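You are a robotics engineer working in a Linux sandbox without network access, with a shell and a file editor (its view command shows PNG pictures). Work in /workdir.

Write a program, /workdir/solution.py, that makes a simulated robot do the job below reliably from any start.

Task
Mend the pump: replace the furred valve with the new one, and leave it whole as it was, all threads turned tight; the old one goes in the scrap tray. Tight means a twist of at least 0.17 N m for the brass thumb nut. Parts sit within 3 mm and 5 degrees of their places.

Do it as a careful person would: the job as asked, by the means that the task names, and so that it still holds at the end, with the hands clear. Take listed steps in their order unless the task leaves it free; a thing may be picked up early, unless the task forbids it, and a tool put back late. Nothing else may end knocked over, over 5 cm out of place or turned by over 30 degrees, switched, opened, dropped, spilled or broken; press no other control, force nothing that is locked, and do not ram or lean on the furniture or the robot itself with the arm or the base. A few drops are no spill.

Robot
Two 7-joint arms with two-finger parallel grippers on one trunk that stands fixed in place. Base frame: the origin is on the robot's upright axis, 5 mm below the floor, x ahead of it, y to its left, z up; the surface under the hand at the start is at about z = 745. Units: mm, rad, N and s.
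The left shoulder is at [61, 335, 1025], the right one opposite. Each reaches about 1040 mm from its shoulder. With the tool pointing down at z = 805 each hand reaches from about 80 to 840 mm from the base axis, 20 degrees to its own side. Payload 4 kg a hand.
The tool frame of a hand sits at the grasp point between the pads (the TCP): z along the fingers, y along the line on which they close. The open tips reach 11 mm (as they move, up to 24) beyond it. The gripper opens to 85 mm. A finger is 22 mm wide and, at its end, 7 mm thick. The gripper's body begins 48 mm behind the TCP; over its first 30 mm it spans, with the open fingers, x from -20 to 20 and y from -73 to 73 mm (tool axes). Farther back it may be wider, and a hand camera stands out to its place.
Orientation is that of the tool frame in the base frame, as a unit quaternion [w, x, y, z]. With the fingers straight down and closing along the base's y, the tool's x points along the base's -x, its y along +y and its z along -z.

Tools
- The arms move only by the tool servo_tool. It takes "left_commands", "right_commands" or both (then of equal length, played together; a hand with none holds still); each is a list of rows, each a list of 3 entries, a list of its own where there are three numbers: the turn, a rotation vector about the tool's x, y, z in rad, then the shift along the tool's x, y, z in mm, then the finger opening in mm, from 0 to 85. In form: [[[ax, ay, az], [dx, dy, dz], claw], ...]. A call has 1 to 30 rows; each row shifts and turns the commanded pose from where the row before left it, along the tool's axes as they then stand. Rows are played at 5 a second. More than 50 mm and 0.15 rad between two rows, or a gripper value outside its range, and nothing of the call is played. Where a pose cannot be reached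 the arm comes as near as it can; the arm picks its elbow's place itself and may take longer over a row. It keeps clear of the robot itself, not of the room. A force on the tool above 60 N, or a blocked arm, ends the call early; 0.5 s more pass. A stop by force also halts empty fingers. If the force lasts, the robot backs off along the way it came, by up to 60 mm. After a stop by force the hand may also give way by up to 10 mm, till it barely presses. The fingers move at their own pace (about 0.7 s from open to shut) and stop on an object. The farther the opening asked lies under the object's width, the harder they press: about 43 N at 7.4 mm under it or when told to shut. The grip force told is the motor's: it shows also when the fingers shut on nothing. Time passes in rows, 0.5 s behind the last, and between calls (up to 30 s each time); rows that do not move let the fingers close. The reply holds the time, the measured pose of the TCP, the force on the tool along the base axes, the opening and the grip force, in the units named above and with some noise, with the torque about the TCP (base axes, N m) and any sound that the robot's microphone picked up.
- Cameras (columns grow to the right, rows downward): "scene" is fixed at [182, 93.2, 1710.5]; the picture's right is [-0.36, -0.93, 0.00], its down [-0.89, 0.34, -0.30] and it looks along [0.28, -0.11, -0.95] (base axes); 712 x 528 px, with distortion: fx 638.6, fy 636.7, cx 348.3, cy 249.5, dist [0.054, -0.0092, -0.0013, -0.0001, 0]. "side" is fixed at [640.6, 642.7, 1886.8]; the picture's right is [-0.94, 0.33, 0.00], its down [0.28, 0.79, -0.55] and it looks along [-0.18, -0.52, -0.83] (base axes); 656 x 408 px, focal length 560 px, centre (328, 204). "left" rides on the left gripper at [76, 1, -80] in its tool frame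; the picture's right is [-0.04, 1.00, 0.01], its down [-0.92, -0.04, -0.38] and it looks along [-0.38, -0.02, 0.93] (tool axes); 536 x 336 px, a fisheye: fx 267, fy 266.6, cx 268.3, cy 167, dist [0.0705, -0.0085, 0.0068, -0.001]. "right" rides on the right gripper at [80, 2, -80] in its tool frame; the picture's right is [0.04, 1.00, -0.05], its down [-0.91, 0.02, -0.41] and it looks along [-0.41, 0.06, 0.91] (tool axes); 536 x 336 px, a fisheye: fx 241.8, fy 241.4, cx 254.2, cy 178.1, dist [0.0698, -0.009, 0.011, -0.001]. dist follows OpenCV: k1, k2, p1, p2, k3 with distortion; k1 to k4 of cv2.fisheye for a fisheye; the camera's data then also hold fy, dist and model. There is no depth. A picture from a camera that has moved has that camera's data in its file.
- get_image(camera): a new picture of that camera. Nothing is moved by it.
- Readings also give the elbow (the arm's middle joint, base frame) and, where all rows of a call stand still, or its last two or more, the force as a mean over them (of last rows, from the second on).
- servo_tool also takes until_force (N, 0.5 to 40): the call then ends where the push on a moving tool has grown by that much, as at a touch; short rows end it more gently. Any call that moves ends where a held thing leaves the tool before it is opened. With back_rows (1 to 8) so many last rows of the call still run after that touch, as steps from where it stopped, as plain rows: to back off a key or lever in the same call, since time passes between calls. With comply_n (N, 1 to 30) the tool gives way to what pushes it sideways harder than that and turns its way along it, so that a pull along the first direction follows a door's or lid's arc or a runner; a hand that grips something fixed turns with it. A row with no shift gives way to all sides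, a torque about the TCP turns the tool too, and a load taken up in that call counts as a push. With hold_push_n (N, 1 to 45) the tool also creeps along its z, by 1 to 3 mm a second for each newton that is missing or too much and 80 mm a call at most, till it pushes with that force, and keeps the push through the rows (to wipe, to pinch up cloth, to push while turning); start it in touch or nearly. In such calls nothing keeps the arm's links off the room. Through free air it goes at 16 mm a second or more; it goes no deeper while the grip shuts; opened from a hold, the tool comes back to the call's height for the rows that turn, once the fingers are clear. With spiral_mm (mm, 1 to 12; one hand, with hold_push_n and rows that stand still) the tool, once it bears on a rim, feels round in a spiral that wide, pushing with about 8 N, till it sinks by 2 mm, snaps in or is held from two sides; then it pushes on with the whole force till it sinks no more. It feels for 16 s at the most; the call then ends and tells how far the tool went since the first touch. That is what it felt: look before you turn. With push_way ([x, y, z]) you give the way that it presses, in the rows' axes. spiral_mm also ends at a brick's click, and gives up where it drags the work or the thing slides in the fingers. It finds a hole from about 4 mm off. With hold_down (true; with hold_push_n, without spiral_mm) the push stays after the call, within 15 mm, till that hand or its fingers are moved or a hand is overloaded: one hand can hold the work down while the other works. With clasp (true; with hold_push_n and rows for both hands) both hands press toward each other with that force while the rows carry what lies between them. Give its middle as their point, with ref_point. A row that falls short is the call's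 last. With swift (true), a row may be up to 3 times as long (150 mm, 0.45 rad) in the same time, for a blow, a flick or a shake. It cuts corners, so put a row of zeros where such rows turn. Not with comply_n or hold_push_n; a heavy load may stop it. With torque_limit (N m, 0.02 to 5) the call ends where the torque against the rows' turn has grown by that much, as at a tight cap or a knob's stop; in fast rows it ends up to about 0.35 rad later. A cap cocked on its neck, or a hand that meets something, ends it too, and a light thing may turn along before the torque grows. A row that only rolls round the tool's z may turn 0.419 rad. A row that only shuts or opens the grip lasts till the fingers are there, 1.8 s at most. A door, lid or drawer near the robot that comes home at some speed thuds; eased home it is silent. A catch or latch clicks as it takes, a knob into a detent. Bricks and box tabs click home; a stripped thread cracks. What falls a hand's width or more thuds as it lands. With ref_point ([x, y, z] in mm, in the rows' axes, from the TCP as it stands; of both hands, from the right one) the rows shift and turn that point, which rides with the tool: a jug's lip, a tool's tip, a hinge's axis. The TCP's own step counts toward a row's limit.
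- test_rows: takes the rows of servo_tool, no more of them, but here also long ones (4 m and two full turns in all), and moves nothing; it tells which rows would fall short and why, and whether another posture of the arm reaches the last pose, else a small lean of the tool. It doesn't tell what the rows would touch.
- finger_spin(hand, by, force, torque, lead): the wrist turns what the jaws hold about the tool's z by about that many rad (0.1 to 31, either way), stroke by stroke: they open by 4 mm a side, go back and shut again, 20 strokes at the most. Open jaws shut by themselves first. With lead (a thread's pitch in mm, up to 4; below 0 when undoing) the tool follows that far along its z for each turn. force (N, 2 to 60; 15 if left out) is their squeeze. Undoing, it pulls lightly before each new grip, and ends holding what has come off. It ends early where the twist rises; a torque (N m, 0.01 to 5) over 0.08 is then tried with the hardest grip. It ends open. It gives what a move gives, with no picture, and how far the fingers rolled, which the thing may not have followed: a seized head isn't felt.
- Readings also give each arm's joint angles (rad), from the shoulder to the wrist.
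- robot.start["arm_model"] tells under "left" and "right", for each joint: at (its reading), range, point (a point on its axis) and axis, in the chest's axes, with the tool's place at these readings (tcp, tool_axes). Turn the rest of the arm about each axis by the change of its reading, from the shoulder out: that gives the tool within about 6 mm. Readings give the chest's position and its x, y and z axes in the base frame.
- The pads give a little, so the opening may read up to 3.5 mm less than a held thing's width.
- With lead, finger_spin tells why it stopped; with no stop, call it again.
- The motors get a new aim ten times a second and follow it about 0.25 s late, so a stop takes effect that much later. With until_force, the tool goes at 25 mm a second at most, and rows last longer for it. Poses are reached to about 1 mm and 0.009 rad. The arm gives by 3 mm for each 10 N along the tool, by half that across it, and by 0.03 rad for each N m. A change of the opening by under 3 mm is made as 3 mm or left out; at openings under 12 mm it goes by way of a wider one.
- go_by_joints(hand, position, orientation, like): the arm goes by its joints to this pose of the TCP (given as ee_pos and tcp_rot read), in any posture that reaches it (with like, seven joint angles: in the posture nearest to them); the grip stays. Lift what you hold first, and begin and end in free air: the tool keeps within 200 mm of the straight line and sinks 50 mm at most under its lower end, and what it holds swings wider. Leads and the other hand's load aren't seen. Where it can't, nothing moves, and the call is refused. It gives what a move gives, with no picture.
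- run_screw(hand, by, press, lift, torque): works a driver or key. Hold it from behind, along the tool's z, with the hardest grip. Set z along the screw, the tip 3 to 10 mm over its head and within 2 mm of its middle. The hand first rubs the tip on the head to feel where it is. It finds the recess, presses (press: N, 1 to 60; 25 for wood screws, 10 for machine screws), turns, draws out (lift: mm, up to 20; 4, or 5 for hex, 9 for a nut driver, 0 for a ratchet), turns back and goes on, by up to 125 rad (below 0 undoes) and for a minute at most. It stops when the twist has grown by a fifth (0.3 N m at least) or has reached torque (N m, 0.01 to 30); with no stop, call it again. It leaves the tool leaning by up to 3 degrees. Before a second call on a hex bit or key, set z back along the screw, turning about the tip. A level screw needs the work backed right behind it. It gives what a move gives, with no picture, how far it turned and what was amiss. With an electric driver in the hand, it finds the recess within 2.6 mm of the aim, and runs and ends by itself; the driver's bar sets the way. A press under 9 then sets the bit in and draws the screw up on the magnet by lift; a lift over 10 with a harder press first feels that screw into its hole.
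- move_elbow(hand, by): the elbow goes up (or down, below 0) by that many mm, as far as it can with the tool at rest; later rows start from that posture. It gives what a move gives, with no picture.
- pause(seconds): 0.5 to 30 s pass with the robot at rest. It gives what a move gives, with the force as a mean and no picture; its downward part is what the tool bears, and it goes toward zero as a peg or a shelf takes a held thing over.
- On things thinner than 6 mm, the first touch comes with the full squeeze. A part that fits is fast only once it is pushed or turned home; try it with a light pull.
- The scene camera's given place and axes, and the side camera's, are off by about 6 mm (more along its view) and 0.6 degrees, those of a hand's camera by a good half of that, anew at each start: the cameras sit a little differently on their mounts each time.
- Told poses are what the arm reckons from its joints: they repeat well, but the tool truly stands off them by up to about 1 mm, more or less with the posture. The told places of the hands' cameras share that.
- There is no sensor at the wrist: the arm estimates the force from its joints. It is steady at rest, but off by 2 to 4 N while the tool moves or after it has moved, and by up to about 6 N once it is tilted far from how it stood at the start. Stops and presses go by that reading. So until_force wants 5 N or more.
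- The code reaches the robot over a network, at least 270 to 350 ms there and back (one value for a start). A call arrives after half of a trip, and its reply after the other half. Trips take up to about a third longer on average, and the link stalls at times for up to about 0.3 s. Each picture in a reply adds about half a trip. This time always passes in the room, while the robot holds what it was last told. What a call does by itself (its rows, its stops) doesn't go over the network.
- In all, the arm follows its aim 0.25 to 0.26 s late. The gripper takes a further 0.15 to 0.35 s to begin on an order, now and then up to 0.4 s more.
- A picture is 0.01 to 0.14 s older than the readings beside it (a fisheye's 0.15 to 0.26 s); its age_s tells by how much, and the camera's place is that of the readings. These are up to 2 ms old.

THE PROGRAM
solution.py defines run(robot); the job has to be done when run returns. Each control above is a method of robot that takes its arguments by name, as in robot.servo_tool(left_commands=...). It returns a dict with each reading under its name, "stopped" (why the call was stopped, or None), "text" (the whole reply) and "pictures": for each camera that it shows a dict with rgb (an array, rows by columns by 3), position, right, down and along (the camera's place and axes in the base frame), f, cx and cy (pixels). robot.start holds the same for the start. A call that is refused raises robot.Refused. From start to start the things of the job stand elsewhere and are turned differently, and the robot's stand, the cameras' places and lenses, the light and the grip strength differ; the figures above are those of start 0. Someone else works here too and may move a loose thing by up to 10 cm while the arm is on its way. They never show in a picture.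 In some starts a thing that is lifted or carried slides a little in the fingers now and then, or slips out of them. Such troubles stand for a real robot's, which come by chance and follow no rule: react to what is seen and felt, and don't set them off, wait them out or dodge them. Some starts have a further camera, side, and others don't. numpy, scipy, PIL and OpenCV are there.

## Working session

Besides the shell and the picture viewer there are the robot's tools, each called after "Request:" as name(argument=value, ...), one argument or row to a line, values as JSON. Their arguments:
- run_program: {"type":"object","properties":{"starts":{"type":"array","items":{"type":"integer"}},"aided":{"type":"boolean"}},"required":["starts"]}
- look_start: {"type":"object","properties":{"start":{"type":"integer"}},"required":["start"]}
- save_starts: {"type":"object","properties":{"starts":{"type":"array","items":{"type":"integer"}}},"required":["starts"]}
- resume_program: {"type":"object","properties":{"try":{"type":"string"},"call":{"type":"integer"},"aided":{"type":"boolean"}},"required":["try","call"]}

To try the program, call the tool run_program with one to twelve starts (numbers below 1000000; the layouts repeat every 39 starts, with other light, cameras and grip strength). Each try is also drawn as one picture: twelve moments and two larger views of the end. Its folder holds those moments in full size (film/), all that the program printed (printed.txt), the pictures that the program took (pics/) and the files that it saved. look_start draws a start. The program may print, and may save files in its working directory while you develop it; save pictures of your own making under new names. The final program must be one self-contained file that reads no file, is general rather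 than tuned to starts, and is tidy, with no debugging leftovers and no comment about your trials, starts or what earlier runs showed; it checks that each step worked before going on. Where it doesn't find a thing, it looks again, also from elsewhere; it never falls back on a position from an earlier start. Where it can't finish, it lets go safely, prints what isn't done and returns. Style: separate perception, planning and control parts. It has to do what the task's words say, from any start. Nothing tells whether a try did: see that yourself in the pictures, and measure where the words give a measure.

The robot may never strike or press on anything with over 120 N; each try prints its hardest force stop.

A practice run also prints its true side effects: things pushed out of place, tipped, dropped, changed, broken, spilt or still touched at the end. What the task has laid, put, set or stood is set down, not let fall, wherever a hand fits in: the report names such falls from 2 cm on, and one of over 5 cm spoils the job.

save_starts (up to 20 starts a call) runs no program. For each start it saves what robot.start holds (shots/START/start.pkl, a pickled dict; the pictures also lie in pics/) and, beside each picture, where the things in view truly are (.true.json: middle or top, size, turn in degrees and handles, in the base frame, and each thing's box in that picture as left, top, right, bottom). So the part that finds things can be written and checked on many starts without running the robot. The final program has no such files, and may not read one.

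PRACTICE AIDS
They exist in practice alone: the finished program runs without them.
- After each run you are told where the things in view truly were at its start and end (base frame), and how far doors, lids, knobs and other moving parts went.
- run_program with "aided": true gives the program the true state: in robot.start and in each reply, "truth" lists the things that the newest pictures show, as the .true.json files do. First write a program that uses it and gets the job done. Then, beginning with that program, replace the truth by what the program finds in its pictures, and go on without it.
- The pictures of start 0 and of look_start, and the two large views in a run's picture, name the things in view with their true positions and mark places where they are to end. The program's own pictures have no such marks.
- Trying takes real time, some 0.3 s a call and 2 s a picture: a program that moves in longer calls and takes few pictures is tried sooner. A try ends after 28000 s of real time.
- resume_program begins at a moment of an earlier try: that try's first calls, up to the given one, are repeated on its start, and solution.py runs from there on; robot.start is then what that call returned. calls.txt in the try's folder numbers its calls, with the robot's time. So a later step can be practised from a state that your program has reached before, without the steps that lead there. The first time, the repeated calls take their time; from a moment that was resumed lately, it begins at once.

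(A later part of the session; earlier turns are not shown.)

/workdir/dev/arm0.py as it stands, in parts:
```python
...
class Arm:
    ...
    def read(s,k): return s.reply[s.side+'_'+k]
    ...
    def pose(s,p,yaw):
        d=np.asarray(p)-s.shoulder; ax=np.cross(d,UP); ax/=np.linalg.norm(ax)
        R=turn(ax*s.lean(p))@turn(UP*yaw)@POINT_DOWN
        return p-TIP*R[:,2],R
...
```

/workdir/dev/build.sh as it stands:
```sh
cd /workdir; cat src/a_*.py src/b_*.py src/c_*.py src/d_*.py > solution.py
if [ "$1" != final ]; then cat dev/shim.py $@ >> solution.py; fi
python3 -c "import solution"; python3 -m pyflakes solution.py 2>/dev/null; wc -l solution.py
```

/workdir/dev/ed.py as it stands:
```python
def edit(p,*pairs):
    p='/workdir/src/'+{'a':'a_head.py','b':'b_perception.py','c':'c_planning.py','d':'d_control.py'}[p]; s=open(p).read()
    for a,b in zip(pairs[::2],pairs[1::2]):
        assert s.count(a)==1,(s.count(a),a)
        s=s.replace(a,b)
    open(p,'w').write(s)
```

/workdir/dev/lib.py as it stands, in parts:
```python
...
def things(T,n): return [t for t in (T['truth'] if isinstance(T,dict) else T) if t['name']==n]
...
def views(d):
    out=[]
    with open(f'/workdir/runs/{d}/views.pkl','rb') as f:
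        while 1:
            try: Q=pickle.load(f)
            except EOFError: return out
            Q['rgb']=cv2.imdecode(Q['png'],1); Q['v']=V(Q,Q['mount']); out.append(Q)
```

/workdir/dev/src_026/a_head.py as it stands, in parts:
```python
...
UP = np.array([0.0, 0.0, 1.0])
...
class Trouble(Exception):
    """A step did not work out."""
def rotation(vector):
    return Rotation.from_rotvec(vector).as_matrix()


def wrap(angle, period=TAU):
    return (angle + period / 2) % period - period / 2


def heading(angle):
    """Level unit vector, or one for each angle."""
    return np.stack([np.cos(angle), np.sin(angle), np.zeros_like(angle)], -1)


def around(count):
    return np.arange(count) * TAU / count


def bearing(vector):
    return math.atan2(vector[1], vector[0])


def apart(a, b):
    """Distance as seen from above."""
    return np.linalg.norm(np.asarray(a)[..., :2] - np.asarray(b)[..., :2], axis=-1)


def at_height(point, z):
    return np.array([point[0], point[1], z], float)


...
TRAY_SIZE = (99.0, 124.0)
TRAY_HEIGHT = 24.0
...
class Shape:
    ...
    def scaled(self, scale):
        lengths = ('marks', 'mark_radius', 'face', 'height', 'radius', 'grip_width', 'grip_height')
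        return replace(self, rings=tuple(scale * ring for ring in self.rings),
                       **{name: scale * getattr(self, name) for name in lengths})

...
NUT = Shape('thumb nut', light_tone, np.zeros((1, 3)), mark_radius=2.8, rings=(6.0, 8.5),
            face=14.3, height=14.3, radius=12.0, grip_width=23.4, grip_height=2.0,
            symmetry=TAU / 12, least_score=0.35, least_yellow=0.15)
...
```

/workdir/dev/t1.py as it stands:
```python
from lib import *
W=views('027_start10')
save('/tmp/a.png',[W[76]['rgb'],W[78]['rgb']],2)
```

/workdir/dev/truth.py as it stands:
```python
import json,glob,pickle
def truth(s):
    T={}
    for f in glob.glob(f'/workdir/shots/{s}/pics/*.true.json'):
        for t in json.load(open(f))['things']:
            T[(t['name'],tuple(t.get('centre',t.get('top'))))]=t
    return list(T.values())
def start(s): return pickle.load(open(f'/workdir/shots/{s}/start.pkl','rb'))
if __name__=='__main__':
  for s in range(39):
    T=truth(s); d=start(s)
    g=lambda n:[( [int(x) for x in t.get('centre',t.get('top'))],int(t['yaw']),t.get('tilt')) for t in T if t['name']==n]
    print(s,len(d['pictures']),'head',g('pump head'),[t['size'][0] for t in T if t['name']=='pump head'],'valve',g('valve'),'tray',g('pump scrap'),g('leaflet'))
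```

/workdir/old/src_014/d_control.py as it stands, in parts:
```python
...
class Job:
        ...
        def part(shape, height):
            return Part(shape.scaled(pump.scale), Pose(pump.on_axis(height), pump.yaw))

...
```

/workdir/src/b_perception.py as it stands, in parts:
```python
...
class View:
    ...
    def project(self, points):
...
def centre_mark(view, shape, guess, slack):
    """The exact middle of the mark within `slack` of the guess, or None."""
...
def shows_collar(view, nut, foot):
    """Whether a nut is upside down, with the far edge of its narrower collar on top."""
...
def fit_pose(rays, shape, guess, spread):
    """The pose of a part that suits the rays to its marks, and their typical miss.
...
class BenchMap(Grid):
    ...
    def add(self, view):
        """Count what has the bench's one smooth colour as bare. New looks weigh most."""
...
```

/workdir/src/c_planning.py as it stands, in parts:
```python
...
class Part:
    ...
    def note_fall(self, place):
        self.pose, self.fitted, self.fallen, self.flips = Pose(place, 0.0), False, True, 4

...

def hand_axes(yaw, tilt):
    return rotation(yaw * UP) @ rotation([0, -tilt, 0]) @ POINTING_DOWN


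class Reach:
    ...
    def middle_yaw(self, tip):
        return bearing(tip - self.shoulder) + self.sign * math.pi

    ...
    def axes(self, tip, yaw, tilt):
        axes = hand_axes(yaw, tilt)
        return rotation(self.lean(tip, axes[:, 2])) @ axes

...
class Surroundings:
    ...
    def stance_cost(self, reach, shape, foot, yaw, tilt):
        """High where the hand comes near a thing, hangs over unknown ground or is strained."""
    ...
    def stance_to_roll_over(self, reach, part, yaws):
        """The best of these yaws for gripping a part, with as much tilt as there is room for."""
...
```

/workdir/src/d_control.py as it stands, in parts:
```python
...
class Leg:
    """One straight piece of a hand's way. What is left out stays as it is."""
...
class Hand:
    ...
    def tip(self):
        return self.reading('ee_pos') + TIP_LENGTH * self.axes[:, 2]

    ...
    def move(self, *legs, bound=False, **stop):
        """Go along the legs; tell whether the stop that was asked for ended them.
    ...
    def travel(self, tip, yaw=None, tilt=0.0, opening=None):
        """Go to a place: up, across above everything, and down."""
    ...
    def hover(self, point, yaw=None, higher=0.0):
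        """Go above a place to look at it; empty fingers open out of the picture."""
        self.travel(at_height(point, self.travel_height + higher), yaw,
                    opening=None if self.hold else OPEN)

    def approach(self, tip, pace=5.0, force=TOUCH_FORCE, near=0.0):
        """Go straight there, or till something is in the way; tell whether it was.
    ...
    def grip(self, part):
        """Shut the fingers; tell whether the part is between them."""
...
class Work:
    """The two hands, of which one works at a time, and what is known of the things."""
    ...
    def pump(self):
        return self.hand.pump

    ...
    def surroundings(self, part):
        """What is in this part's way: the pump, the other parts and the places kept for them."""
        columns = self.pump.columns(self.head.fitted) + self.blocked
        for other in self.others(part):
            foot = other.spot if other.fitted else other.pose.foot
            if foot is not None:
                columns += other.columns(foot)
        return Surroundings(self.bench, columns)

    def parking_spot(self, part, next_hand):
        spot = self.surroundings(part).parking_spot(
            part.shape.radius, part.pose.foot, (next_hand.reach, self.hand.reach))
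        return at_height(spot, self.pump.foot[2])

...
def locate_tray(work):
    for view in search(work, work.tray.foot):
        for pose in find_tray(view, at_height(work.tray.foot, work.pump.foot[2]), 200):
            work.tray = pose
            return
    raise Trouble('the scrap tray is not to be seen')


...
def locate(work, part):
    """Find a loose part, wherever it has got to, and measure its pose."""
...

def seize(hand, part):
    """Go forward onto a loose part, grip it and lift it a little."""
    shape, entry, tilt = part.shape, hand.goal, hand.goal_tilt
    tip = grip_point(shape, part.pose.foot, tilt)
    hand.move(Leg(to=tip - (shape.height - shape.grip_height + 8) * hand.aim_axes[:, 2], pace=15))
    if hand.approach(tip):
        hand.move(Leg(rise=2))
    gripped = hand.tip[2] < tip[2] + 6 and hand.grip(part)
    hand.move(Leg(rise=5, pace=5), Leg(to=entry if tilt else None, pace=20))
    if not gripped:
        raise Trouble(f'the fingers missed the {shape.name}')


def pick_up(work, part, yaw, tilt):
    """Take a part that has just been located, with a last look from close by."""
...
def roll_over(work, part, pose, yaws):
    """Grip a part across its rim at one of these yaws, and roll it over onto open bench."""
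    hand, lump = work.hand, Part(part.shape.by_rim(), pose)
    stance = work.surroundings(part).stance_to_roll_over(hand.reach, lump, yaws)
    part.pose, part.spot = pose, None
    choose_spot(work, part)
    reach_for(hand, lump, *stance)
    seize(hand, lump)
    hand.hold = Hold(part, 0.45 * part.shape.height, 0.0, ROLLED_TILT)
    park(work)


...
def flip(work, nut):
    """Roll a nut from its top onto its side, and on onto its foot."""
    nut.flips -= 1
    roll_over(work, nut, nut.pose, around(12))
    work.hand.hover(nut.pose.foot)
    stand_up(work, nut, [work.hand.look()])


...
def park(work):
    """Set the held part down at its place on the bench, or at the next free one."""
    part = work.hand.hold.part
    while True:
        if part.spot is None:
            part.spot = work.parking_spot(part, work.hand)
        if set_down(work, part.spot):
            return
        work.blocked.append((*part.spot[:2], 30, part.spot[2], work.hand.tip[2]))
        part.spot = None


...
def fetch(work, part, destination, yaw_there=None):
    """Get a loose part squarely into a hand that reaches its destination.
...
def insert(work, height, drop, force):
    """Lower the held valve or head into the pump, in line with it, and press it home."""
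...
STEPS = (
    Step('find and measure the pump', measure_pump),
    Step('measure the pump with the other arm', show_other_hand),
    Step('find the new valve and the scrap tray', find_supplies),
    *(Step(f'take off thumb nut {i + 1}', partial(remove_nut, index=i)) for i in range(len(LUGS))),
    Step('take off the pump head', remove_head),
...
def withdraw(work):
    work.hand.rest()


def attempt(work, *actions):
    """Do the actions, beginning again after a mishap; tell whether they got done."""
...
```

```bash
cd /workdir && python3 - <<'E'
import sys; sys.path.insert(0,'dev')
from ed import edit
edit('c',
'''def hand_axes(yaw, tilt):''',
'''def tray_columns(pose):
    """Upright cylinders along the rim of the tray."""
    ways = heading(around(48))
    rim = ways / abs(ways).max(1, keepdims=True) * [*np.flip(TRAY_SIZE) / 2, 0]
    return [(x, y, 3, z, z + TRAY_HEIGHT)
            for x, y, z in pose.foot + rim @ rotation(pose.yaw * UP).T]


def hand_axes(yaw, tilt):''')
edit('d',
'''        """What is in this part's way: the pump, the other parts and the places kept for them."""
        columns = self.pump.columns(self.head.fitted) + self.blocked
''','''        """What is in this part's way: pump, tray, the other parts and the places kept for them."""
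        columns = self.pump.columns(self.head.fitted) + tray_columns(self.tray) + self.blocked
''',
'''    def parking_spot(self, part, next_hand):
''','''    def note_obstacle(self, place, radius):
        """Remember that something stopped the hand here, at its present height."""
        self.blocked.append((*place[:2], radius, self.pump.foot[2], self.hand.tip[2]))

    def parking_spot(self, part, next_hand):
''',
'''        work.blocked.append((*part.spot[:2], 30, part.spot[2], work.hand.tip[2]))
''','''        work.note_obstacle(part.spot, 30)
''',
'''def seize(hand, part):
    """Go forward onto a loose part, grip it and lift it a little."""
    shape, entry, tilt = part.shape, hand.goal, hand.goal_tilt
''','''def seize(work, part):
    """Go forward onto a loose part, grip it and lift it a little."""
    hand, shape = work.hand, part.shape
    entry, tilt = hand.goal, hand.goal_tilt
''',
'''    gripped = hand.tip[2] < tip[2] + 6 and hand.grip(part)
''','''    is_down = hand.tip[2] < tip[2] + 6
    if not is_down:
        for side in (1, -1):
            work.note_obstacle(hand.tip + side * (hand.width / 2 + 4) * hand.axes[:, 1], 8)
    gripped = is_down and hand.grip(part)
''',
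'    seize(hand, part)\n','    seize(work, part)\n',
'    seize(hand, lump)\n','    seize(work, lump)\n')
E
cat > dev/x7.py <<'E'
# nut put in awkward places, then fetched as a fallen part
def _state(w,part,r=90):
    h=w.hand
    h.hover(part.pose.foot)
    return [(t['centre'],t['tilt']) for t in w.robot.get_image(camera=h.side)['truth'] if t['name']=='brass thumb nut' and apart(t['centre'],part.pose.foot)<r and apart(t['centre'],w.pump.studs[1:]).min()>5]
ATTEMPTS=5
def _run(robot):
    rng=np.random.default_rng(int(robot.start['left_ee_pos'][0]*100))
    w=Work(robot)
    for st in STEPS[:4]: attempt(w,free_hand,st.action)
    nut=w.nuts[0]; f=w.pump.foot
    for kind in ('out','in','base'):
        def place(w):
            locate_tray(w); t=w.tray; R=rotation(t.yaw*UP)
            if kind=='base': opts=[(f+56*heading(a)+4*UP,a+math.pi,0.5) for a in around(12)]
            else:
                d=17 if kind=='out' else -22
                opts=[(at_height(t.foot,f[2]+4*(kind=='in'))+R@(heading(a)*((62,49.5)[k%2]+d)+rng.uniform(-20,20)*heading(a+math.pi/2)),t.yaw+a+b,0.0) for k,a in enumerate(around(4)) for b in (0,math.pi)]
            fetch(w,nut,f if kind=='base' else t.foot); h=w.hand; S=w.surroundings(nut)
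            opts=[(p,h.reach.middle_yaw(p)+wrap(y-h.reach.middle_yaw(p)),ti) for p,y,ti in opts]
            p,y,ti=min(opts,key=lambda o:S.stance_cost(h.reach,nut.shape,*o))
            if ti: park(w); locate(w,nut); st=S.stance_to_roll_over(h.reach,nut,around(12)); pick_up(w,nut,*st); ti=st[1]
            h.travel(p+45*UP-(25*heading(y) if ti else 0),y,ti); h.approach(p+(h.hold.height+2)*UP); h.move(Leg(opening=h.width+5),bound=True); h.hold=None
            h.move(Leg(to=p+45*UP-(25*heading(y) if ti else 0),pace=10))
            nut.note_fall(at_height(p,f[2])); print(kind,p.round(),end=' ')
        def back(w):
            fetch(w,nut,w.pump.studs[0]); nut.spot=None; park(w)
        if attempt(w,free_hand,place):
            ok=attempt(w,free_hand,back); print('RESULT',ok,_state(w,nut,30))
            if not ok: break
    withdraw(w)
E
sh dev/build.sh dev/x7.py
```

```text
1906 solution.py
```

Request:
run_program(
  starts=[10,1,14,5,22,4],
  aided=true,
)

```text
start 10: the program ran to its end; ended at 647 s after 311 calls; force stops 0; side effects: none; picture: runs/028_start10/film.png
truly, at the start (base frame, mm): valve middle [469.0, 77.0, 743.0], turned -162.0 degrees; pump head middle [545.0, -78.0, 848.0], turned -76.0 degrees; brass thumb nut middle [584.0, -68.0, 847.0], turned -76.0 degrees; brass thumb nut middle [497.0, -50.0, 847.0], turned -76.0 degrees; brass thumb nut middle [515.0, -125.0, 847.0], turned -76.0 degrees; pump scrap top [681.0, -105.0, 735.0], turned 34.0 degrees; spacer tube middle [587.0, -414.0, 782.0], turned -105.0 degrees; spacer tube middle [574.0, -465.0, 782.0], turned -105.0 degrees; spacer tube middle [560.0, -515.0, 782.0], turned -105.0 degrees; sealing washer middle [505.0, -469.0, 735.0], turned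 -72.0 degrees; spacer holder middle [574.0, -465.0, 745.0], turned -105.0 degrees; sealing washer middle [488.0, -521.0, 735.0], turned -77.0 degrees; vent dome middle [751.0, -394.0, 751.0], turned -24.0 degrees; scrap tray middle [681.0, -105.0, 743.0], turned 34.0 degrees
truly, at the end (base frame, mm): valve middle [469.0, 77.0, 743.0], turned -162.0 degrees; pump head middle [545.0, -78.0, 848.0], turned -76.0 degrees; brass thumb nut middle [459.0, -194.0, 739.0], turned 60.0 degrees; brass thumb nut middle [497.0, -50.0, 847.0], turned -76.0 degrees; brass thumb nut middle [515.0, -125.0, 847.0], turned -76.0 degrees; pump scrap top [681.0, -105.0, 735.0], turned 34.0 degrees; spacer tube middle [560.0, -515.0, 782.0], turned -105.0 degrees; spacer tube middle [574.0, -465.0, 782.0], turned -105.0 degrees; sealing washer middle [488.0, -521.0, 735.0], turned -77.0 degrees; sealing washer middle [549.0, -641.0, 735.0], turned -40.0 degrees; sealing washer middle [505.0, -469.0, 735.0], turned -72.0 degrees; thumb nut middle [542.0, -693.0, 739.0], turned -32.0 degrees; spacer tube middle [587.0, -414.0, 782.0], turned -105.0 degrees; spacer holder middle [574.0, -465.0, 745.0], turned -105.0 degrees; vent base middle [719.0, -657.0, 780.0], turned -35.0 degrees
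out [727. -55. 731.] RESULT True [([636.0, 16.0, 739.0], 0)]
in [ 651. -112.  735.] RESULT True [([619.0, 26.0, 739.0], 0)]
Setback: the thumb nut slipped out of the fingers.
base [479. -80. 735.] RESULT True [([459.0, -194.0, 739.0], 0)]
real 597 s, clock 647, calls 311

start 1: the program ran to its end; ended at 791 s after 366 calls; force stops 0; side effects: none; picture: runs/028_start1/film.png
truly, at the start (base frame, mm): valve middle [573.0, 77.0, 752.0], turned 8.0 degrees; pump head middle [425.0, 36.0, 855.0], turned -87.0 degrees; brass thumb nut middle [464.0, 38.0, 854.0], turned 125.0 degrees; brass thumb nut middle [383.0, 72.0, 854.0], turned 112.0 degrees; brass thumb nut middle [388.0, -5.0, 855.0], turned 177.0 degrees; pump scrap top [396.0, -80.0, 744.0], turned 81.0 degrees; spacer tube middle [361.0, -228.0, 791.0], turned -88.0 degrees; spacer tube middle [363.0, -282.0, 791.0], turned -88.0 degrees; scrap tray middle [396.0, -80.0, 752.0], turned 81.0 degrees; spacer tube middle [365.0, -335.0, 791.0], turned -88.0 degrees; spacer holder middle [363.0, -282.0, 754.0], turned -88.0 degrees; vent dome middle [557.0, -267.0, 760.0], turned -103.0 degrees; sealing washer middle [288.0, -326.0, 744.0], turned -45.0 degrees
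truly, at the end (base frame, mm): valve middle [573.0, 77.0, 752.0], turned 8.0 degrees; pump head middle [425.0, 36.0, 855.0], turned -87.0 degrees; brass thumb nut middle [502.0, 141.0, 747.0], turned -167.0 degrees; brass thumb nut middle [383.0, 72.0, 854.0], turned 112.0 degrees; brass thumb nut middle [388.0, -5.0, 855.0], turned 177.0 degrees; pump scrap top [396.0, -80.0, 744.0], turned 81.0 degrees; vent base middle [523.0, -588.0, 788.0], turned -66.0 degrees; thumb nut middle [338.0, -488.0, 747.0], turned -139.0 degrees; fly screen middle [550.0, -779.0, 779.0], turned -64.0 degrees; sealing washer middle [331.0, -427.0, 744.0], turned -35.0 degrees; spacer tube middle [365.0, -335.0, 791.0], turned -88.0 degrees; fan wheel middle [438.0, -786.0, 750.0], turned -87.0 degrees; sealing washer middle [275.0, -451.0, 744.0], turned -28.0 degrees; white plug middle [657.0, 465.0, 746.0], turned -87.0 degrees; spacer tube middle [363.0, -282.0, 791.0], turned -88.0 degrees; sealing washer middle [288.0, -326.0, 744.0], turned -45.0 degrees
Setback: the thumb nut is no longer where it was.
out [478. -78. 739.] RESULT True [([504.0, 138.0, 747.0], 0)]
in [ 387. -105.  743.] RESULT True [([504.0, 140.0, 747.0], 0)]
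Setback: the thumb nut lay upside down.
Setback: the thumb nut lay upside down.
base [443.  83. 743.] RESULT True [([502.0, 141.0, 747.0], 0)]
real 679 s, clock 791, calls 366

start 14: the program ran to its end; ended at 578 s after 258 calls; force stops 0; side effects: none; picture: runs/028_start14/film.png
truly, at the start (base frame, mm): valve middle [375.0, 154.0, 754.0], turned 173.0 degrees; pump head middle [483.0, 62.0, 854.0], turned -85.0 degrees; brass thumb nut middle [520.0, 65.0, 852.0], turned -85.0 degrees; brass thumb nut middle [442.0, 95.0, 854.0], turned -177.0 degrees; brass thumb nut middle [448.0, 22.0, 853.0], turned 177.0 degrees; pump scrap top [354.0, 16.0, 746.0], turned 3.0 degrees; spacer tube middle [447.0, -203.0, 792.0], turned -120.0 degrees; spacer tube middle [421.0, -247.0, 792.0], turned -120.0 degrees; scrap tray middle [354.0, 16.0, 754.0], turned 3.0 degrees; spacer tube middle [395.0, -291.0, 792.0], turned -120.0 degrees; spacer holder middle [421.0, -247.0, 756.0], turned -120.0 degrees; leaflet middle [756.0, 84.0, 877.0], turned -86.0 degrees; vent dome middle [612.0, -318.0, 762.0], turned -61.0 degrees; sealing washer middle [336.0, -328.0, 746.0], turned -92.0 degrees; sealing washer middle [345.0, -374.0, 746.0], turned -124.0 degrees
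truly, at the end (base frame, mm): valve middle [375.0, 154.0, 754.0], turned 173.0 degrees; pump head middle [482.0, 62.0, 854.0], turned -85.0 degrees; brass thumb nut middle [491.0, 194.0, 750.0], turned 176.0 degrees; brass thumb nut middle [442.0, 95.0, 854.0], turned -177.0 degrees; brass thumb nut middle [448.0, 22.0, 853.0], turned 177.0 degrees; pump scrap top [354.0, 16.0, 746.0], turned 3.0 degrees; thumb nut middle [370.0, -519.0, 750.0], turned -90.0 degrees; sealing washer middle [400.0, -484.0, 746.0], turned -92.0 degrees; vent base middle [571.0, -526.0, 791.0], turned -128.0 degrees; fly screen middle [614.0, -708.0, 776.0], turned -35.0 degrees; fan wheel middle [517.0, -760.0, 752.0], turned -85.0 degrees; sealing washer middle [345.0, -374.0, 746.0], turned -124.0 degrees; spacer tube middle [395.0, -291.0, 792.0], turned -120.0 degrees; sealing washer middle [336.0, -328.0, 746.0], turned -92.0 degrees; white plug middle [704.0, 497.0, 749.0], turned -85.0 degrees; spacer tube middle [421.0, -247.0, 792.0], turned -120.0 degrees
out [379. -61. 743.] RESULT True [([395.0, -126.0, 750.0], 0)]
in [356.  57. 747.] RESULT True [([394.0, -118.0, 750.0], 0)]
base [501. 110. 747.] RESULT True [([491.0, 194.0, 750.0], 0)]
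real 526 s, clock 578, calls 258

start 5: the program ran to its end; ended at 614 s after 264 calls; force stops 0; side effects: none; picture: runs/028_start5/film.png
truly, at the start (base frame, mm): valve middle [370.0, 76.0, 745.0], turned 179.0 degrees; pump head middle [471.0, -47.0, 849.0], turned -84.0 degrees; brass thumb nut middle [510.0, -43.0, 847.0], turned -84.0 degrees; brass thumb nut middle [428.0, -13.0, 847.0], turned -84.0 degrees; brass thumb nut middle [436.0, -90.0, 849.0], turned 97.0 degrees; pump scrap top [486.0, -183.0, 737.0], turned -93.0 degrees; spacer tube middle [396.0, -420.0, 780.0], turned -45.0 degrees; scrap tray middle [486.0, -183.0, 745.0], turned -93.0 degrees; spacer tube middle [431.0, -454.0, 780.0], turned -45.0 degrees; sealing washer middle [348.0, -379.0, 737.0], turned -88.0 degrees; spacer tube middle [465.0, -489.0, 780.0], turned -45.0 degrees
truly, at the end (base frame, mm): valve middle [370.0, 76.0, 745.0], turned 179.0 degrees; pump head middle [471.0, -47.0, 849.0], turned -84.0 degrees; brass thumb nut middle [360.0, -138.0, 740.0], turned -172.0 degrees; brass thumb nut middle [428.0, -13.0, 847.0], turned -84.0 degrees; brass thumb nut middle [436.0, -90.0, 849.0], turned 97.0 degrees; pump scrap top [485.0, -183.0, 737.0], turned -94.0 degrees; spacer tube middle [465.0, -489.0, 780.0], turned -45.0 degrees; spacer tube middle [431.0, -454.0, 780.0], turned -45.0 degrees; thumb nut middle [416.0, -567.0, 740.0], turned -101.0 degrees; spacer tube middle [396.0, -420.0, 780.0], turned -45.0 degrees; sealing washer middle [381.0, -508.0, 737.0], turned -89.0 degrees; spacer holder middle [431.0, -454.0, 746.0], turned -45.0 degrees; vent base middle [562.0, -648.0, 782.0], turned -114.0 degrees; sealing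 washer middle [343.0, -465.0, 737.0], turned -88.0 degrees; sealing washer middle [348.0, -379.0, 737.0], turned -88.0 degrees; vent dome middle [629.0, -356.0, 752.0], turned -99.0 degrees
out [ 566. -178.  734.] RESULT True [([589.0, -94.0, 740.0], 0)]
in [ 497. -212.  738.] RESULT True [([486.0, -300.0, 740.0], 0)]
base [406. -48. 738.] RESULT True [([360.0, -138.0, 740.0], 0)]
real 545 s, clock 614, calls 264

start 22: the program ran to its end; ended at 1244 s after 585 calls; force stops 0; side effects: none; picture: runs/028_start22/film.png
truly, at the start (base frame, mm): valve middle [437.0, 292.0, 761.0], turned -170.0 degrees; pump head middle [472.0, 106.0, 867.0], turned -87.0 degrees; brass thumb nut middle [512.0, 108.0, 866.0], turned -130.0 degrees; brass thumb nut middle [430.0, 143.0, 865.0], turned -87.0 degrees; brass thumb nut middle [434.0, 65.0, 866.0], turned -17.0 degrees; pump scrap top [453.0, -53.0, 752.0], turned -84.0 degrees; spacer tube middle [417.0, -215.0, 801.0], turned -86.0 degrees; scrap tray middle [453.0, -53.0, 760.0], turned -84.0 degrees; spacer tube middle [421.0, -269.0, 801.0], turned -86.0 degrees; sealing washer middle [350.0, -241.0, 753.0], turned -85.0 degrees; spacer tube middle [424.0, -323.0, 801.0], turned -86.0 degrees; spacer holder middle [421.0, -269.0, 763.0], turned -86.0 degrees
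truly, at the end (base frame, mm): valve middle [437.0, 292.0, 761.0], turned -170.0 degrees; pump head middle [472.0, 106.0, 867.0], turned -87.0 degrees; brass thumb nut middle [593.0, 146.0, 756.0], turned 6.0 degrees; brass thumb nut middle [430.0, 143.0, 865.0], turned -87.0 degrees; brass thumb nut middle [434.0, 65.0, 866.0], turned -17.0 degrees; pump scrap top [453.0, -53.0, 752.0], turned -84.0 degrees; fly screen middle [582.0, -634.0, 782.0], turned -117.0 degrees; fan wheel middle [481.0, -716.0, 758.0], turned -87.0 degrees; thumb nut middle [337.0, -435.0, 756.0], turned -78.0 degrees; vent base middle [591.0, -460.0, 797.0], turned -116.0 degrees; spacer tube middle [424.0, -323.0, 801.0], turned -86.0 degrees; sealing washer middle [366.0, -395.0, 753.0], turned -109.0 degrees; sealing washer middle [322.0, -357.0, 753.0], turned -48.0 degrees; spacer tube middle [421.0, -269.0, 801.0], turned -86.0 degrees; white plug middle [707.0, 534.0, 755.0], turned -87.0 degrees; red plug middle [710.0, 464.0, 755.0], turned -87.0 degrees
out [ 441. -121.  748.] RESULT True [([493.0, -180.0, 756.0], 0)]
in [455. -25. 752.] RESULT True [([582.0, -99.0, 756.0], 0)]
Setback: the thumb nut lay upside down.
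Setback: the thumb nut lay upside down.
Setback: the thumb nut lay upside down.
Setback: the thumb nut lay upside down.
base [491. 154. 752.] Setback: the thumb nut is not to be seen.
Setback: the thumb nut is no longer where it was.
RESULT True [([593.0, 146.0, 756.0], 0)]
real 1008 s, clock 1244, calls 585

start 4: the program ran to its end; ended at 627 s after 287 calls; force stops 0; side effects: none; picture: runs/028_start4/film.png
truly, at the start (base frame, mm): valve middle [445.0, 138.0, 748.0], turned -22.0 degrees; pump head middle [504.0, -4.0, 851.0], turned -52.0 degrees; brass thumb nut middle [535.0, 20.0, 851.0], turned 6.0 degrees; brass thumb nut middle [450.0, 2.0, 851.0], turned 56.0 degrees; brass thumb nut middle [497.0, -58.0, 851.0], turned -87.0 degrees; pump scrap top [589.0, -115.0, 741.0], turned -40.0 degrees; scrap tray middle [589.0, -115.0, 749.0], turned -40.0 degrees; spacer tube middle [629.0, -346.0, 789.0], turned -18.0 degrees; red plug middle [496.0, 426.0, 743.0], turned -52.0 degrees
truly, at the end (base frame, mm): valve middle [445.0, 138.0, 748.0], turned -22.0 degrees; pump head middle [504.0, -4.0, 851.0], turned -52.0 degrees; brass thumb nut middle [378.0, 56.0, 744.0], turned 6.0 degrees; brass thumb nut middle [450.0, 2.0, 851.0], turned 56.0 degrees; brass thumb nut middle [497.0, -58.0, 851.0], turned -87.0 degrees; pump scrap top [591.0, -116.0, 741.0], turned -39.0 degrees; white plug middle [453.0, 481.0, 743.0], turned -52.0 degrees; red plug middle [496.0, 426.0, 743.0], turned -52.0 degrees; sealing washer middle [634.0, -463.0, 741.0], turned -31.0 degrees; sealing washer middle [603.0, -408.0, 741.0], turned -22.0 degrees; spacer tube middle [629.0, -346.0, 789.0], turned -18.0 degrees; spacer tube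 middle [680.0, -362.0, 789.0], turned -18.0 degrees
out [644. -57. 737.] RESULT True [([637.0, 14.0, 744.0], 0)]
in [ 564. -145.  741.] RESULT True [([633.0, -251.0, 744.0], 0)]
base [448.  18. 741.] Setback: the thumb nut slipped out of the fingers.
Setback: the thumb nut lay upside down.
RESULT True [([378.0, 56.0, 744.0], 0)]
real 552 s, clock 626, calls 287
```

```bash
cd /workdir/dev && cat > t3.py <<'E'
from lib import *
import os
exec(open('t1.py').read().split('R={}')[0]) if 0 else None
def face_radius(view, nut, middle):
    shares = np.linspace(0.7, 1.2, 51)
    ways = heading(bearing(middle - view.position) + np.linspace(-0.5, 0.5, 15))
    pixels = view.project(middle + nut.radius * shares[:, None, None] * ways)
    rgb = cv2.remap(view.rgb, np.float32(pixels), None, cv2.INTER_CUBIC)
    change = np.linalg.norm(ndimage.gaussian_filter1d(rgb, 3, axis=0, order=1), axis=-1)
    return np.median(shares[np.argmax(change, 0)])
R={}
for d in sorted(glob.glob('/workdir/runs/02[78]_*')):
    for q in views(os.path.basename(d)):
        if q['tag']!='pick_up': continue
        T=[t for t in things(q,'brass thumb nut') if apart(t['centre'],q['tip'])<35 and t['centre'][2]<800]
        if not T: continue
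        sh=NUT.scaled(q['pump']['scale']); v=q['v']
        m=centre_mark(v,sh,at_height(T[0]['centre'],q['pump']['foot'][2]+sh.face),6)
        R.setdefault((round(math.acos(min(1,-q['R'][2,2])),1),T[0]['tilt']),[]).append(round(float(face_radius(v,sh,m)),2) if m is not None else -1)
for k in sorted(R): print(k,sorted(R[k]))
E
python3 t3.py
```

```text
(0.0, 0) [0.93, 0.94, 0.94, 0.94, 0.94, 0.94, 0.94, 0.94, 0.95, 0.95, 0.95, 0.95, 0.95, 0.95, 0.95, 0.96, 0.96, 0.96, 0.96, 0.96, 0.96, 0.96, 0.96, 0.96, 0.96, 0.96, 0.96, 0.96, 0.97, 0.97, 0.97, 0.97, 0.97, 0.97, 0.97, 0.97, 0.97, 0.97, 0.97, 0.97, 0.97, 0.97, 0.97, 0.98, 0.98, 0.98, 0.98, 0.98, 0.98, 0.98, 0.98, 0.99, 0.99, 0.99, 1.0, 1.0, 1.0, 1.0, 1.01, 1.01, 1.02]
(0.0, 180) [0.82, 0.83, 0.85, 0.86, 0.86, 0.87, 0.87]
(0.2, 0) [-1, 0.96]
(0.3, 3) [0.99]
(0.4, 3) [0.98]
(0.5, 0) [0.9, 0.9, 0.91, 0.91, 0.92, 0.93, 0.93, 0.94, 0.95, 0.96, 0.98, 0.99, 1.0]
(0.5, 3) [1.04]
```

```bash
cd /workdir && python3 - <<'E'
import sys; sys.path.insert(0,'dev')
from ed import edit
edit('b','< 0.905','< 0.9')
edit('d',
'''        part.pose = fit_pose(rays, shape, pose, (3, 0.3))[0]
        if part in work.nuts and part.flips and shows_collar(view, shape, part.pose.foot):
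            flip(work, part)
            raise Trouble(f'the {shape.name} lay upside down')
''','''        part.pose = pose = fit_pose(rays, shape, pose, (3, 0.3))[0]
        if part in work.nuts and part.flips and not tilt and shows_collar(view, shape, pose.foot):
            flip(work, part)
            raise Trouble(f'the {shape.name} lay upside down')
''')
E
grep -h "^DROP brass" runs/*/printed.txt | sed 's/DROP brass thumb nut//' | sed -E 's/ [0-9]+ [0-9]+ r/ r/' | cut -c1-40 | sort | paste - - - ; echo natural:; for f in runs/02[2-8]_*/log.txt runs/01[4-9]_*/log.txt; do [ -f $f ] && grep -B1 -m400 "! [a-z_]* Trouble('the .* slipped" $f | grep " \. [lr] " -A1 | grep "! " | awk '{print $4,$6,$7}'; done | sort | uniq -c
```

```text
 r109 z148 ['d2 r109 z7 t180']	 r115 z158 ['d225 r317 z12 t90']	 r134 z127 ['d2 r133 z7 t180']
 r135 z110 ['d118 r121 z8 t0']	 r135 z127 ['d1 r137 z7 t0']	 r135 z128 ['d101 r101 z12 t90']
 r136 z104 ['d17 r153 z12 t90']	 r136 z106 ['d215 r104 z12 t90']	 r136 z110 ['d2 r137 z7 t0']
 r136 z126 ['d20 r151 z7 t0']	 r136 z150 ['d16 r147 z7 t0']	 r136 z151 ['d23 r114 z7 t0']
 r136 z157 ['d10 r126 z7 t0']	 r136 z158 ['d5 r141 z7 t0']	 r136 z158 ['d71 r173 z7 t0']
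 r137 z105 ['d107 r204 z7 t180']	 r137 z158 ['d797 r931 z-728 t90', 'd961	 r138 z157 ['d17 r150 z13 t90']
 r148 z158 ['d527 r554 z-727 t90', 'd642	 r202 z157 ['d269 r346 z-694 t0']	 r74 z157 ['d51 r113 z7 t0']
 r75 z158 ['d32 r49 z121 t0']	 r82 z150 ['d11 r71 z7 t0']	 r91 z151 ['d51 r47 z116 t0']
natural:
      4 approach thumb nut
      3 insert new valve
      2 insert pump head
      2 seize thumb nut
      3 set_down new valve
      1 set_down pump head
     17 set_down thumb nut
      6 start_thread thumb nut
```

```bash
cd /workdir && cat > dev/x8.py <<'E'
_done=set()
def _want(part):
    n=part.shape.name
    if n=='thumb nut' or n in _done or (n=='pump head' and 'new valve' not in _done): return False
    _done.add(n); return True
ATTEMPTS=6
def _run(robot):
    global _rng
    _rng=np.random.default_rng(int(robot.start['left_ee_pos'][0]*100))
    w=Work(robot)
    for st in STEPS[:11]:
        if not attempt(w,free_hand,st.action):
            print('FAILED',st.name)
            if st.vital: break
    attempt(w,free_hand); withdraw(w)
E
sh dev/build.sh dev/drop.py dev/x8.py
```

```text
1913 solution.py
```

Request:
run_program(
  starts=[13,16,20,17,4,23,18,19],
  aided=true,
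)

```text
start 13: the program ran to its end; ended at 1006 s after 372 calls; force stops 0; side effects: pump old plate was dropped, not set down; picture: runs/029_start13/film.png
truly, at the start (base frame, mm): valve middle [541.0, 30.0, 752.0], turned -27.0 degrees; pump head middle [665.0, -70.0, 857.0], turned -51.0 degrees; brass thumb nut middle [696.0, -45.0, 856.0], turned -51.0 degrees; brass thumb nut middle [609.0, -65.0, 856.0], turned -51.0 degrees; brass thumb nut middle [658.0, -126.0, 857.0], turned -85.0 degrees; pump scrap top [682.0, 91.0, 744.0], turned 46.0 degrees; scrap tray middle [682.0, 91.0, 752.0], turned 46.0 degrees
truly, at the end (base frame, mm): valve middle [541.0, 30.0, 752.0], turned -27.0 degrees; pump head middle [753.0, -211.0, 763.0], turned -51.0 degrees; brass thumb nut middle [619.0, -205.0, 748.0], turned -101.0 degrees; brass thumb nut middle [521.0, -60.0, 748.0], turned -50.0 degrees; brass thumb nut middle [551.0, -159.0, 748.0], turned -26.0 degrees; furred valve middle [643.0, -17.0, 772.0], turned -53.0 degrees; pump scrap top [683.0, 93.0, 744.0], turned 47.0 degrees; white plug middle [606.0, 415.0, 747.0], turned -51.0 degrees; red plug middle [650.0, 360.0, 747.0], turned -51.0 degrees
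DROP furred valve 2 5 r68 z158 ['d25 r60 z32 t90']
Setback: the furred valve slipped out of the fingers.
Setback: the furred valve is not to be seen.
Setback: the furred valve is not to be seen.
Setback: the furred valve is not to be seen.
Setback: the furred valve is not to be seen.
Setback: the furred valve is not to be seen.
FAILED take out the furred valve
real 848 s, clock 1006, calls 372

start 16: the program ran to its end; ended at 949 s after 368 calls; force stops 0; side effects: none; picture: runs/029_start16/film.png
truly, at the start (base frame, mm): valve middle [553.0, -67.0, 743.0], turned 74.0 degrees; pump head middle [584.0, 73.0, 848.0], turned -40.0 degrees; brass thumb nut middle [610.0, 104.0, 848.0], turned 85.0 degrees; brass thumb nut middle [529.0, 68.0, 847.0], turned 156.0 degrees; brass thumb nut middle [589.0, 17.0, 847.0], turned -40.0 degrees; pump scrap top [707.0, -32.0, 735.0], turned -31.0 degrees; scrap tray middle [707.0, -32.0, 743.0], turned -31.0 degrees; spacer tube middle [777.0, -170.0, 781.0], turned -23.0 degrees
truly, at the end (base frame, mm): valve middle [553.0, -67.0, 743.0], turned 74.0 degrees; pump head middle [604.0, 244.0, 754.0], turned -40.0 degrees; brass thumb nut middle [698.0, 164.0, 738.0], turned 143.0 degrees; brass thumb nut middle [450.0, 110.0, 738.0], turned 162.0 degrees; brass thumb nut middle [450.0, 21.0, 738.0], turned -126.0 degrees; furred valve middle [579.0, 66.0, 831.0], turned -46.0 degrees; pump scrap top [707.0, -32.0, 735.0], turned -31.0 degrees; white plug middle [431.0, 537.0, 737.0], turned -40.0 degrees; red plug middle [485.0, 492.0, 737.0], turned -40.0 degrees
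DROP furred valve 1 4 r32 z158 ['d31 r2 z101 t0']
Setback: the furred valve slipped out of the fingers.
Setback: the furred valve is not to be seen.
Setback: the furred valve is not to be seen.
Setback: the furred valve is not to be seen.
Setback: the furred valve is not to be seen.
Setback: the furred valve is not to be seen.
FAILED take out the furred valve
real 815 s, clock 949, calls 368

start 20: the program ran to its end; ended at 1640 s after 662 calls; force stops 0; side effects: none; picture: runs/029_start20/film.png
truly, at the start (base frame, mm): valve middle [628.0, 159.0, 746.0], turned 141.0 degrees; pump head middle [673.0, 1.0, 851.0], turned -57.0 degrees; brass thumb nut middle [706.0, 23.0, 850.0], turned -143.0 degrees; brass thumb nut middle [618.0, 11.0, 849.0], turned -57.0 degrees; brass thumb nut middle [661.0, -54.0, 851.0], turned 110.0 degrees; pump scrap top [706.0, -160.0, 738.0], turned 97.0 degrees
truly, at the end (base frame, mm): valve middle [628.0, 159.0, 746.0], turned 141.0 degrees; pump head middle [513.0, 59.0, 757.0], turned -76.0 degrees; brass thumb nut middle [722.0, 117.0, 741.0], turned -160.0 degrees; brass thumb nut middle [542.0, -63.0, 741.0], turned -125.0 degrees; brass thumb nut middle [577.0, -125.0, 741.0], turned 167.0 degrees; furred valve middle [665.0, -5.0, 834.0], turned -43.0 degrees; pump scrap top [706.0, -160.0, 738.0], turned 97.0 degrees; white plug middle [658.0, 489.0, 740.0], turned -57.0 degrees; red plug middle [697.0, 430.0, 740.0], turned -57.0 degrees
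DROP furred valve 1 4 r32 z158 ['d31 r1 z101 t0']
Setback: the furred valve slipped out of the fingers.
Setback: the furred valve is not to be seen.
Setback: the furred valve is not to be seen.
Setback: the furred valve is not to be seen.
Setback: the furred valve is not to be seen.
Setback: the furred valve is not to be seen.
FAILED take out the furred valve
real 1226 s, clock 1640, calls 662

start 17: the program ran to its end; ended at 1226 s after 491 calls; force stops 0; side effects: pump plate on the floor; picture: runs/029_start17/film.png
truly, at the start (base frame, mm): valve middle [494.0, 126.0, 757.0], turned 166.0 degrees; pump head middle [579.0, 2.0, 857.0], turned -76.0 degrees; brass thumb nut middle [616.0, 11.0, 856.0], turned 178.0 degrees; brass thumb nut middle [534.0, 30.0, 856.0], turned -76.0 degrees; brass thumb nut middle [551.0, -43.0, 856.0], turned -76.0 degrees; pump scrap top [572.0, -159.0, 750.0], turned 146.0 degrees; spacer tube middle [603.0, -304.0, 796.0], turned -76.0 degrees; scrap tray middle [572.0, -159.0, 758.0], turned 146.0 degrees; spacer tube middle [615.0, -354.0, 796.0], turned -76.0 degrees; sealing washer middle [533.0, -338.0, 750.0], turned -55.0 degrees
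truly, at the end (base frame, mm): valve middle [233.0, -171.0, 19.0], turned -12.0 degrees; pump head middle [444.0, 37.0, 768.0], turned -87.0 degrees; brass thumb nut middle [589.0, 132.0, 753.0], turned 177.0 degrees; brass thumb nut middle [473.0, -94.0, 753.0], turned -148.0 degrees; brass thumb nut middle [453.0, -154.0, 753.0], turned -151.0 degrees; furred valve middle [574.0, -165.0, 761.0], turned 100.0 degrees; pump scrap top [574.0, -163.0, 750.0], turned 144.0 degrees; sealing washer middle [529.0, -538.0, 750.0], turned -66.0 degrees; thumb nut middle [611.0, -552.0, 753.0], turned -96.0 degrees; spacer tube middle [627.0, -405.0, 796.0], turned -76.0 degrees; sealing washer middle [524.0, -390.0, 750.0], turned -77.0 degrees; spacer tube middle [615.0, -354.0, 796.0], turned -76.0 degrees; sealing washer middle [533.0, -338.0, 750.0], turned -55.0 degrees; spacer tube middle [603.0, -304.0, 796.0], turned -76.0 degrees; spacer holder middle [615.0, -354.0, 759.0], turned -76.0 degrees; white plug middle [732.0, 466.0, 752.0], turned -76.0 degrees
DROP furred valve 2 5 r65 z151 ['d106 r103 z18 t18']
Setback: the furred valve slipped out of the fingers.
Setback: the fingers missed the furred valve.
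DROP valve 9 12 r0 z151 ['d369 r370 z-727 t150']
Setback: the new valve slipped out of the fingers.
Setback: the new valve is not to be seen.
Setback: the new valve is not to be seen.
Setback: the new valve is not to be seen.
Setback: the new valve is not to be seen.
Setback: the new valve is not to be seen.
FAILED fit the new valve
real 1213 s, clock 1226, calls 491

start 4: the program ran to its end; ended at 1475 s after 598 calls; force stops 0; side effects: none; picture: runs/029_start4/film.png
truly, at the start (base frame, mm): valve middle [445.0, 138.0, 748.0], turned -22.0 degrees; pump head middle [504.0, -4.0, 851.0], turned -52.0 degrees; brass thumb nut middle [535.0, 20.0, 851.0], turned 6.0 degrees; brass thumb nut middle [450.0, 2.0, 851.0], turned 56.0 degrees; brass thumb nut middle [497.0, -58.0, 851.0], turned -87.0 degrees; pump scrap top [589.0, -115.0, 741.0], turned -40.0 degrees; scrap tray middle [589.0, -115.0, 749.0], turned -40.0 degrees; spacer tube middle [629.0, -346.0, 789.0], turned -18.0 degrees; red plug middle [496.0, 426.0, 743.0], turned -52.0 degrees
truly, at the end (base frame, mm): valve middle [445.0, 138.0, 748.0], turned -22.0 degrees; pump head middle [581.0, 142.0, 759.0], turned -52.0 degrees; brass thumb nut middle [629.0, 20.0, 744.0], turned -104.0 degrees; brass thumb nut middle [377.0, 52.0, 744.0], turned -5.0 degrees; brass thumb nut middle [452.0, -138.0, 744.0], turned -85.0 degrees; furred valve middle [497.0, -10.0, 834.0], turned -57.0 degrees; pump scrap top [589.0, -115.0, 741.0], turned -40.0 degrees; white plug middle [453.0, 481.0, 743.0], turned -52.0 degrees; red plug middle [496.0, 426.0, 743.0], turned -52.0 degrees; sealing washer middle [634.0, -463.0, 741.0], turned -31.0 degrees; sealing washer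 middle [603.0, -408.0, 741.0], turned -22.0 degrees; spacer tube middle [629.0, -346.0, 789.0], turned -18.0 degrees; spacer tube middle [680.0, -362.0, 789.0], turned -18.0 degrees
DROP furred valve 1 4 r35 z155 ['d35 r0 z97 t0']
Setback: the furred valve slipped out of the fingers.
Setback: the furred valve is not to be seen.
Setback: the furred valve is not to be seen.
Setback: the furred valve is not to be seen.
Setback: the furred valve is not to be seen.
Setback: the furred valve is not to be seen.
FAILED take out the furred valve
real 1182 s, clock 1475, calls 598

start 23: the program ran to its end; ended at 1330 s after 504 calls; force stops 0; side effects: pump old plate was dropped, not set down; picture: runs/029_start23/film.png
truly, at the start (base frame, mm): valve middle [389.0, -12.0, 755.0], turned -95.0 degrees; pump head middle [506.0, -22.0, 858.0], turned -57.0 degrees; brass thumb nut middle [539.0, 0.0, 856.0], turned -57.0 degrees; brass thumb nut middle [452.0, -11.0, 856.0], turned -57.0 degrees; brass thumb nut middle [494.0, -75.0, 858.0], turned -15.0 degrees; pump scrap top [594.0, 97.0, 747.0], turned -92.0 degrees; scrap tray middle [594.0, 97.0, 755.0], turned -92.0 degrees; spacer tube middle [638.0, -335.0, 788.0], turned -35.0 degrees
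truly, at the end (base frame, mm): valve middle [389.0, -12.0, 755.0], turned -95.0 degrees; pump head middle [555.0, -185.0, 765.0], turned -57.0 degrees; brass thumb nut middle [634.0, -30.0, 750.0], turned 50.0 degrees; brass thumb nut middle [459.0, 105.0, 750.0], turned 75.0 degrees; brass thumb nut middle [641.0, -106.0, 750.0], turned -65.0 degrees; furred valve middle [546.0, 75.0, 767.0], turned -7.0 degrees; pump scrap top [594.0, 99.0, 747.0], turned -93.0 degrees; white plug middle [494.0, 467.0, 749.0], turned -57.0 degrees; red plug middle [533.0, 408.0, 749.0], turned -57.0 degrees; sealing washer middle [641.0, -520.0, 747.0], turned -38.0 degrees; sealing washer middle [600.0, -409.0, 747.0], turned -24.0 degrees; sealing washer middle [664.0, -470.0, 747.0], turned -72.0 degrees; spacer tube middle [638.0, -335.0, 788.0], turned -35.0 degrees; spacer tube middle [676.0, -362.0, 788.0], turned -35.0 degrees; spacer tube middle [714.0, -388.0, 788.0], turned -35.0 degrees
DROP furred valve 2 5 r62 z155 ['d52 r111 z23 t180']
Setback: the furred valve slipped out of the fingers.
Setback: the furred valve is not to be seen.
Setback: the furred valve is not to be seen.
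Setback: the furred valve is not to be seen.
Setback: the furred valve is not to be seen.
Setback: the furred valve is not to be seen.
FAILED take out the furred valve
real 1158 s, clock 1330, calls 504

start 18: the program ran to its end; ended at 1180 s after 443 calls; force stops 0; side effects: none; picture: runs/029_start18/film.png
truly, at the start (base frame, mm): valve middle [372.0, 101.0, 742.0], turned -96.0 degrees; pump head middle [439.0, -38.0, 845.0], turned -90.0 degrees; brass thumb nut middle [478.0, -38.0, 844.0], turned 120.0 degrees; brass thumb nut middle [400.0, 1.0, 845.0], turned 16.0 degrees; brass thumb nut middle [400.0, -76.0, 844.0], turned -156.0 degrees; pump scrap top [350.0, -165.0, 734.0], turned 67.0 degrees; spacer tube middle [356.0, -317.0, 778.0], turned -79.0 degrees; spacer tube middle [365.0, -365.0, 778.0], turned -79.0 degrees; scrap tray middle [350.0, -165.0, 742.0], turned 67.0 degrees; spacer tube middle [374.0, -414.0, 778.0], turned -79.0 degrees; spacer holder middle [365.0, -365.0, 743.0], turned -79.0 degrees; vent dome middle [551.0, -364.0, 749.0], turned -57.0 degrees
truly, at the end (base frame, mm): valve middle [372.0, 101.0, 742.0], turned -96.0 degrees; pump head middle [542.0, -174.0, 752.0], turned -90.0 degrees; brass thumb nut middle [541.0, 38.0, 737.0], turned -40.0 degrees; brass thumb nut middle [473.0, 91.0, 737.0], turned -43.0 degrees; brass thumb nut middle [447.0, -255.0, 737.0], turned 122.0 degrees; furred valve middle [430.0, -38.0, 828.0], turned -85.0 degrees; pump scrap top [350.0, -165.0, 734.0], turned 67.0 degrees; vent base middle [430.0, -627.0, 779.0], turned -136.0 degrees; spacer tube middle [374.0, -414.0, 778.0], turned -79.0 degrees; thumb nut middle [283.0, -636.0, 738.0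], turned -80.0 degrees; spacer tube middle [365.0, -365.0, 778.0], turned -79.0 degrees; sealing washer middle [278.0, -546.0, 734.0], turned -98.0 degrees; sealing washer middle [310.0, -469.0, 734.0], turned -44.0 degrees; fly screen middle [518.0, -791.0, 767.0], turned -122.0 degrees; sealing washer middle [301.0, -408.0, 734.0], turned -87.0 degrees; spacer tube middle [356.0, -317.0, 778.0], turned -79.0 degrees
DROP furred valve 2 5 r60 z155 ['d59 r2 z98 t0']
Setback: the furred valve slipped out of the fingers.
Setback: the furred valve is not to be seen.
Setback: the furred valve is not to be seen.
Setback: the furred valve is not to be seen.
Setback: the furred valve is not to be seen.
Setback: the furred valve is not to be seen.
FAILED take out the furred valve
real 1056 s, clock 1180, calls 443

start 19: the program ran to its end; ended at 1253 s after 515 calls; force stops 0; side effects: none; picture: runs/029_start19/film.png
truly, at the start (base frame, mm): valve middle [404.0, -8.0, 749.0], turned -1.0 degrees; pump head middle [468.0, -162.0, 852.0], turned -104.0 degrees; brass thumb nut middle [507.0, -172.0, 851.0], turned -58.0 degrees; brass thumb nut middle [439.0, -116.0, 851.0], turned -138.0 degrees; brass thumb nut middle [421.0, -190.0, 851.0], turned -95.0 degrees; pump scrap top [573.0, -195.0, 741.0], turned -128.0 degrees; spacer tube middle [347.0, -434.0, 787.0], turned -118.0 degrees; spacer tube middle [323.0, -479.0, 787.0], turned -118.0 degrees; vent dome middle [484.0, -476.0, 758.0], turned -67.0 degrees; spacer tube middle [299.0, -524.0, 787.0], turned -118.0 degrees; spacer holder middle [323.0, -479.0, 751.0], turned -118.0 degrees; sealing washer middle [222.0, -451.0, 741.0], turned -91.0 degrees; scrap tray middle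 [573.0, -195.0, 749.0], turned -128.0 degrees
truly, at the end (base frame, mm): valve middle [404.0, -8.0, 749.0], turned -1.0 degrees; pump head middle [411.0, -314.0, 760.0], turned -104.0 degrees; brass thumb nut middle [526.0, -309.0, 744.0], turned -126.0 degrees; brass thumb nut middle [544.0, -55.0, 744.0], turned 155.0 degrees; brass thumb nut middle [334.0, -211.0, 744.0], turned -152.0 degrees; furred valve middle [459.0, -160.0, 835.0], turned -100.0 degrees; pump scrap top [573.0, -195.0, 741.0], turned -128.0 degrees; spacer tube middle [299.0, -524.0, 787.0], turned -118.0 degrees; spacer tube middle [323.0, -479.0, 787.0], turned -118.0 degrees; spacer tube middle [347.0, -434.0, 787.0], turned -118.0 degrees; vent dome middle [484.0, -476.0, 758.0], turned -67.0 degrees; vent base middle [416.0, -723.0, 786.0], turned -49.0 degrees; spacer holder middle [323.0, -479.0, 751.0], turned -118.0 degrees; sealing washer middle [246.0, -643.0, 741.0], turned -60.0 degrees; leaflet middle [637.0, -782.0, 860.0], turned -98.0 degrees; sealing washer middle [203.0, -541.0, 741.0], turned -99.0 degrees
DROP furred valve 1 4 r30 z155 ['d30 r1 z98 t0']
Setback: the furred valve slipped out of the fingers.
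Setback: the furred valve is not to be seen.
Setback: the furred valve is not to be seen.
Setback: the furred valve is not to be seen.
Setback: the furred valve is not to be seen.
Setback: the furred valve is not to be seen.
FAILED take out the furred valve
real 1062 s, clock 1253, calls 515
```

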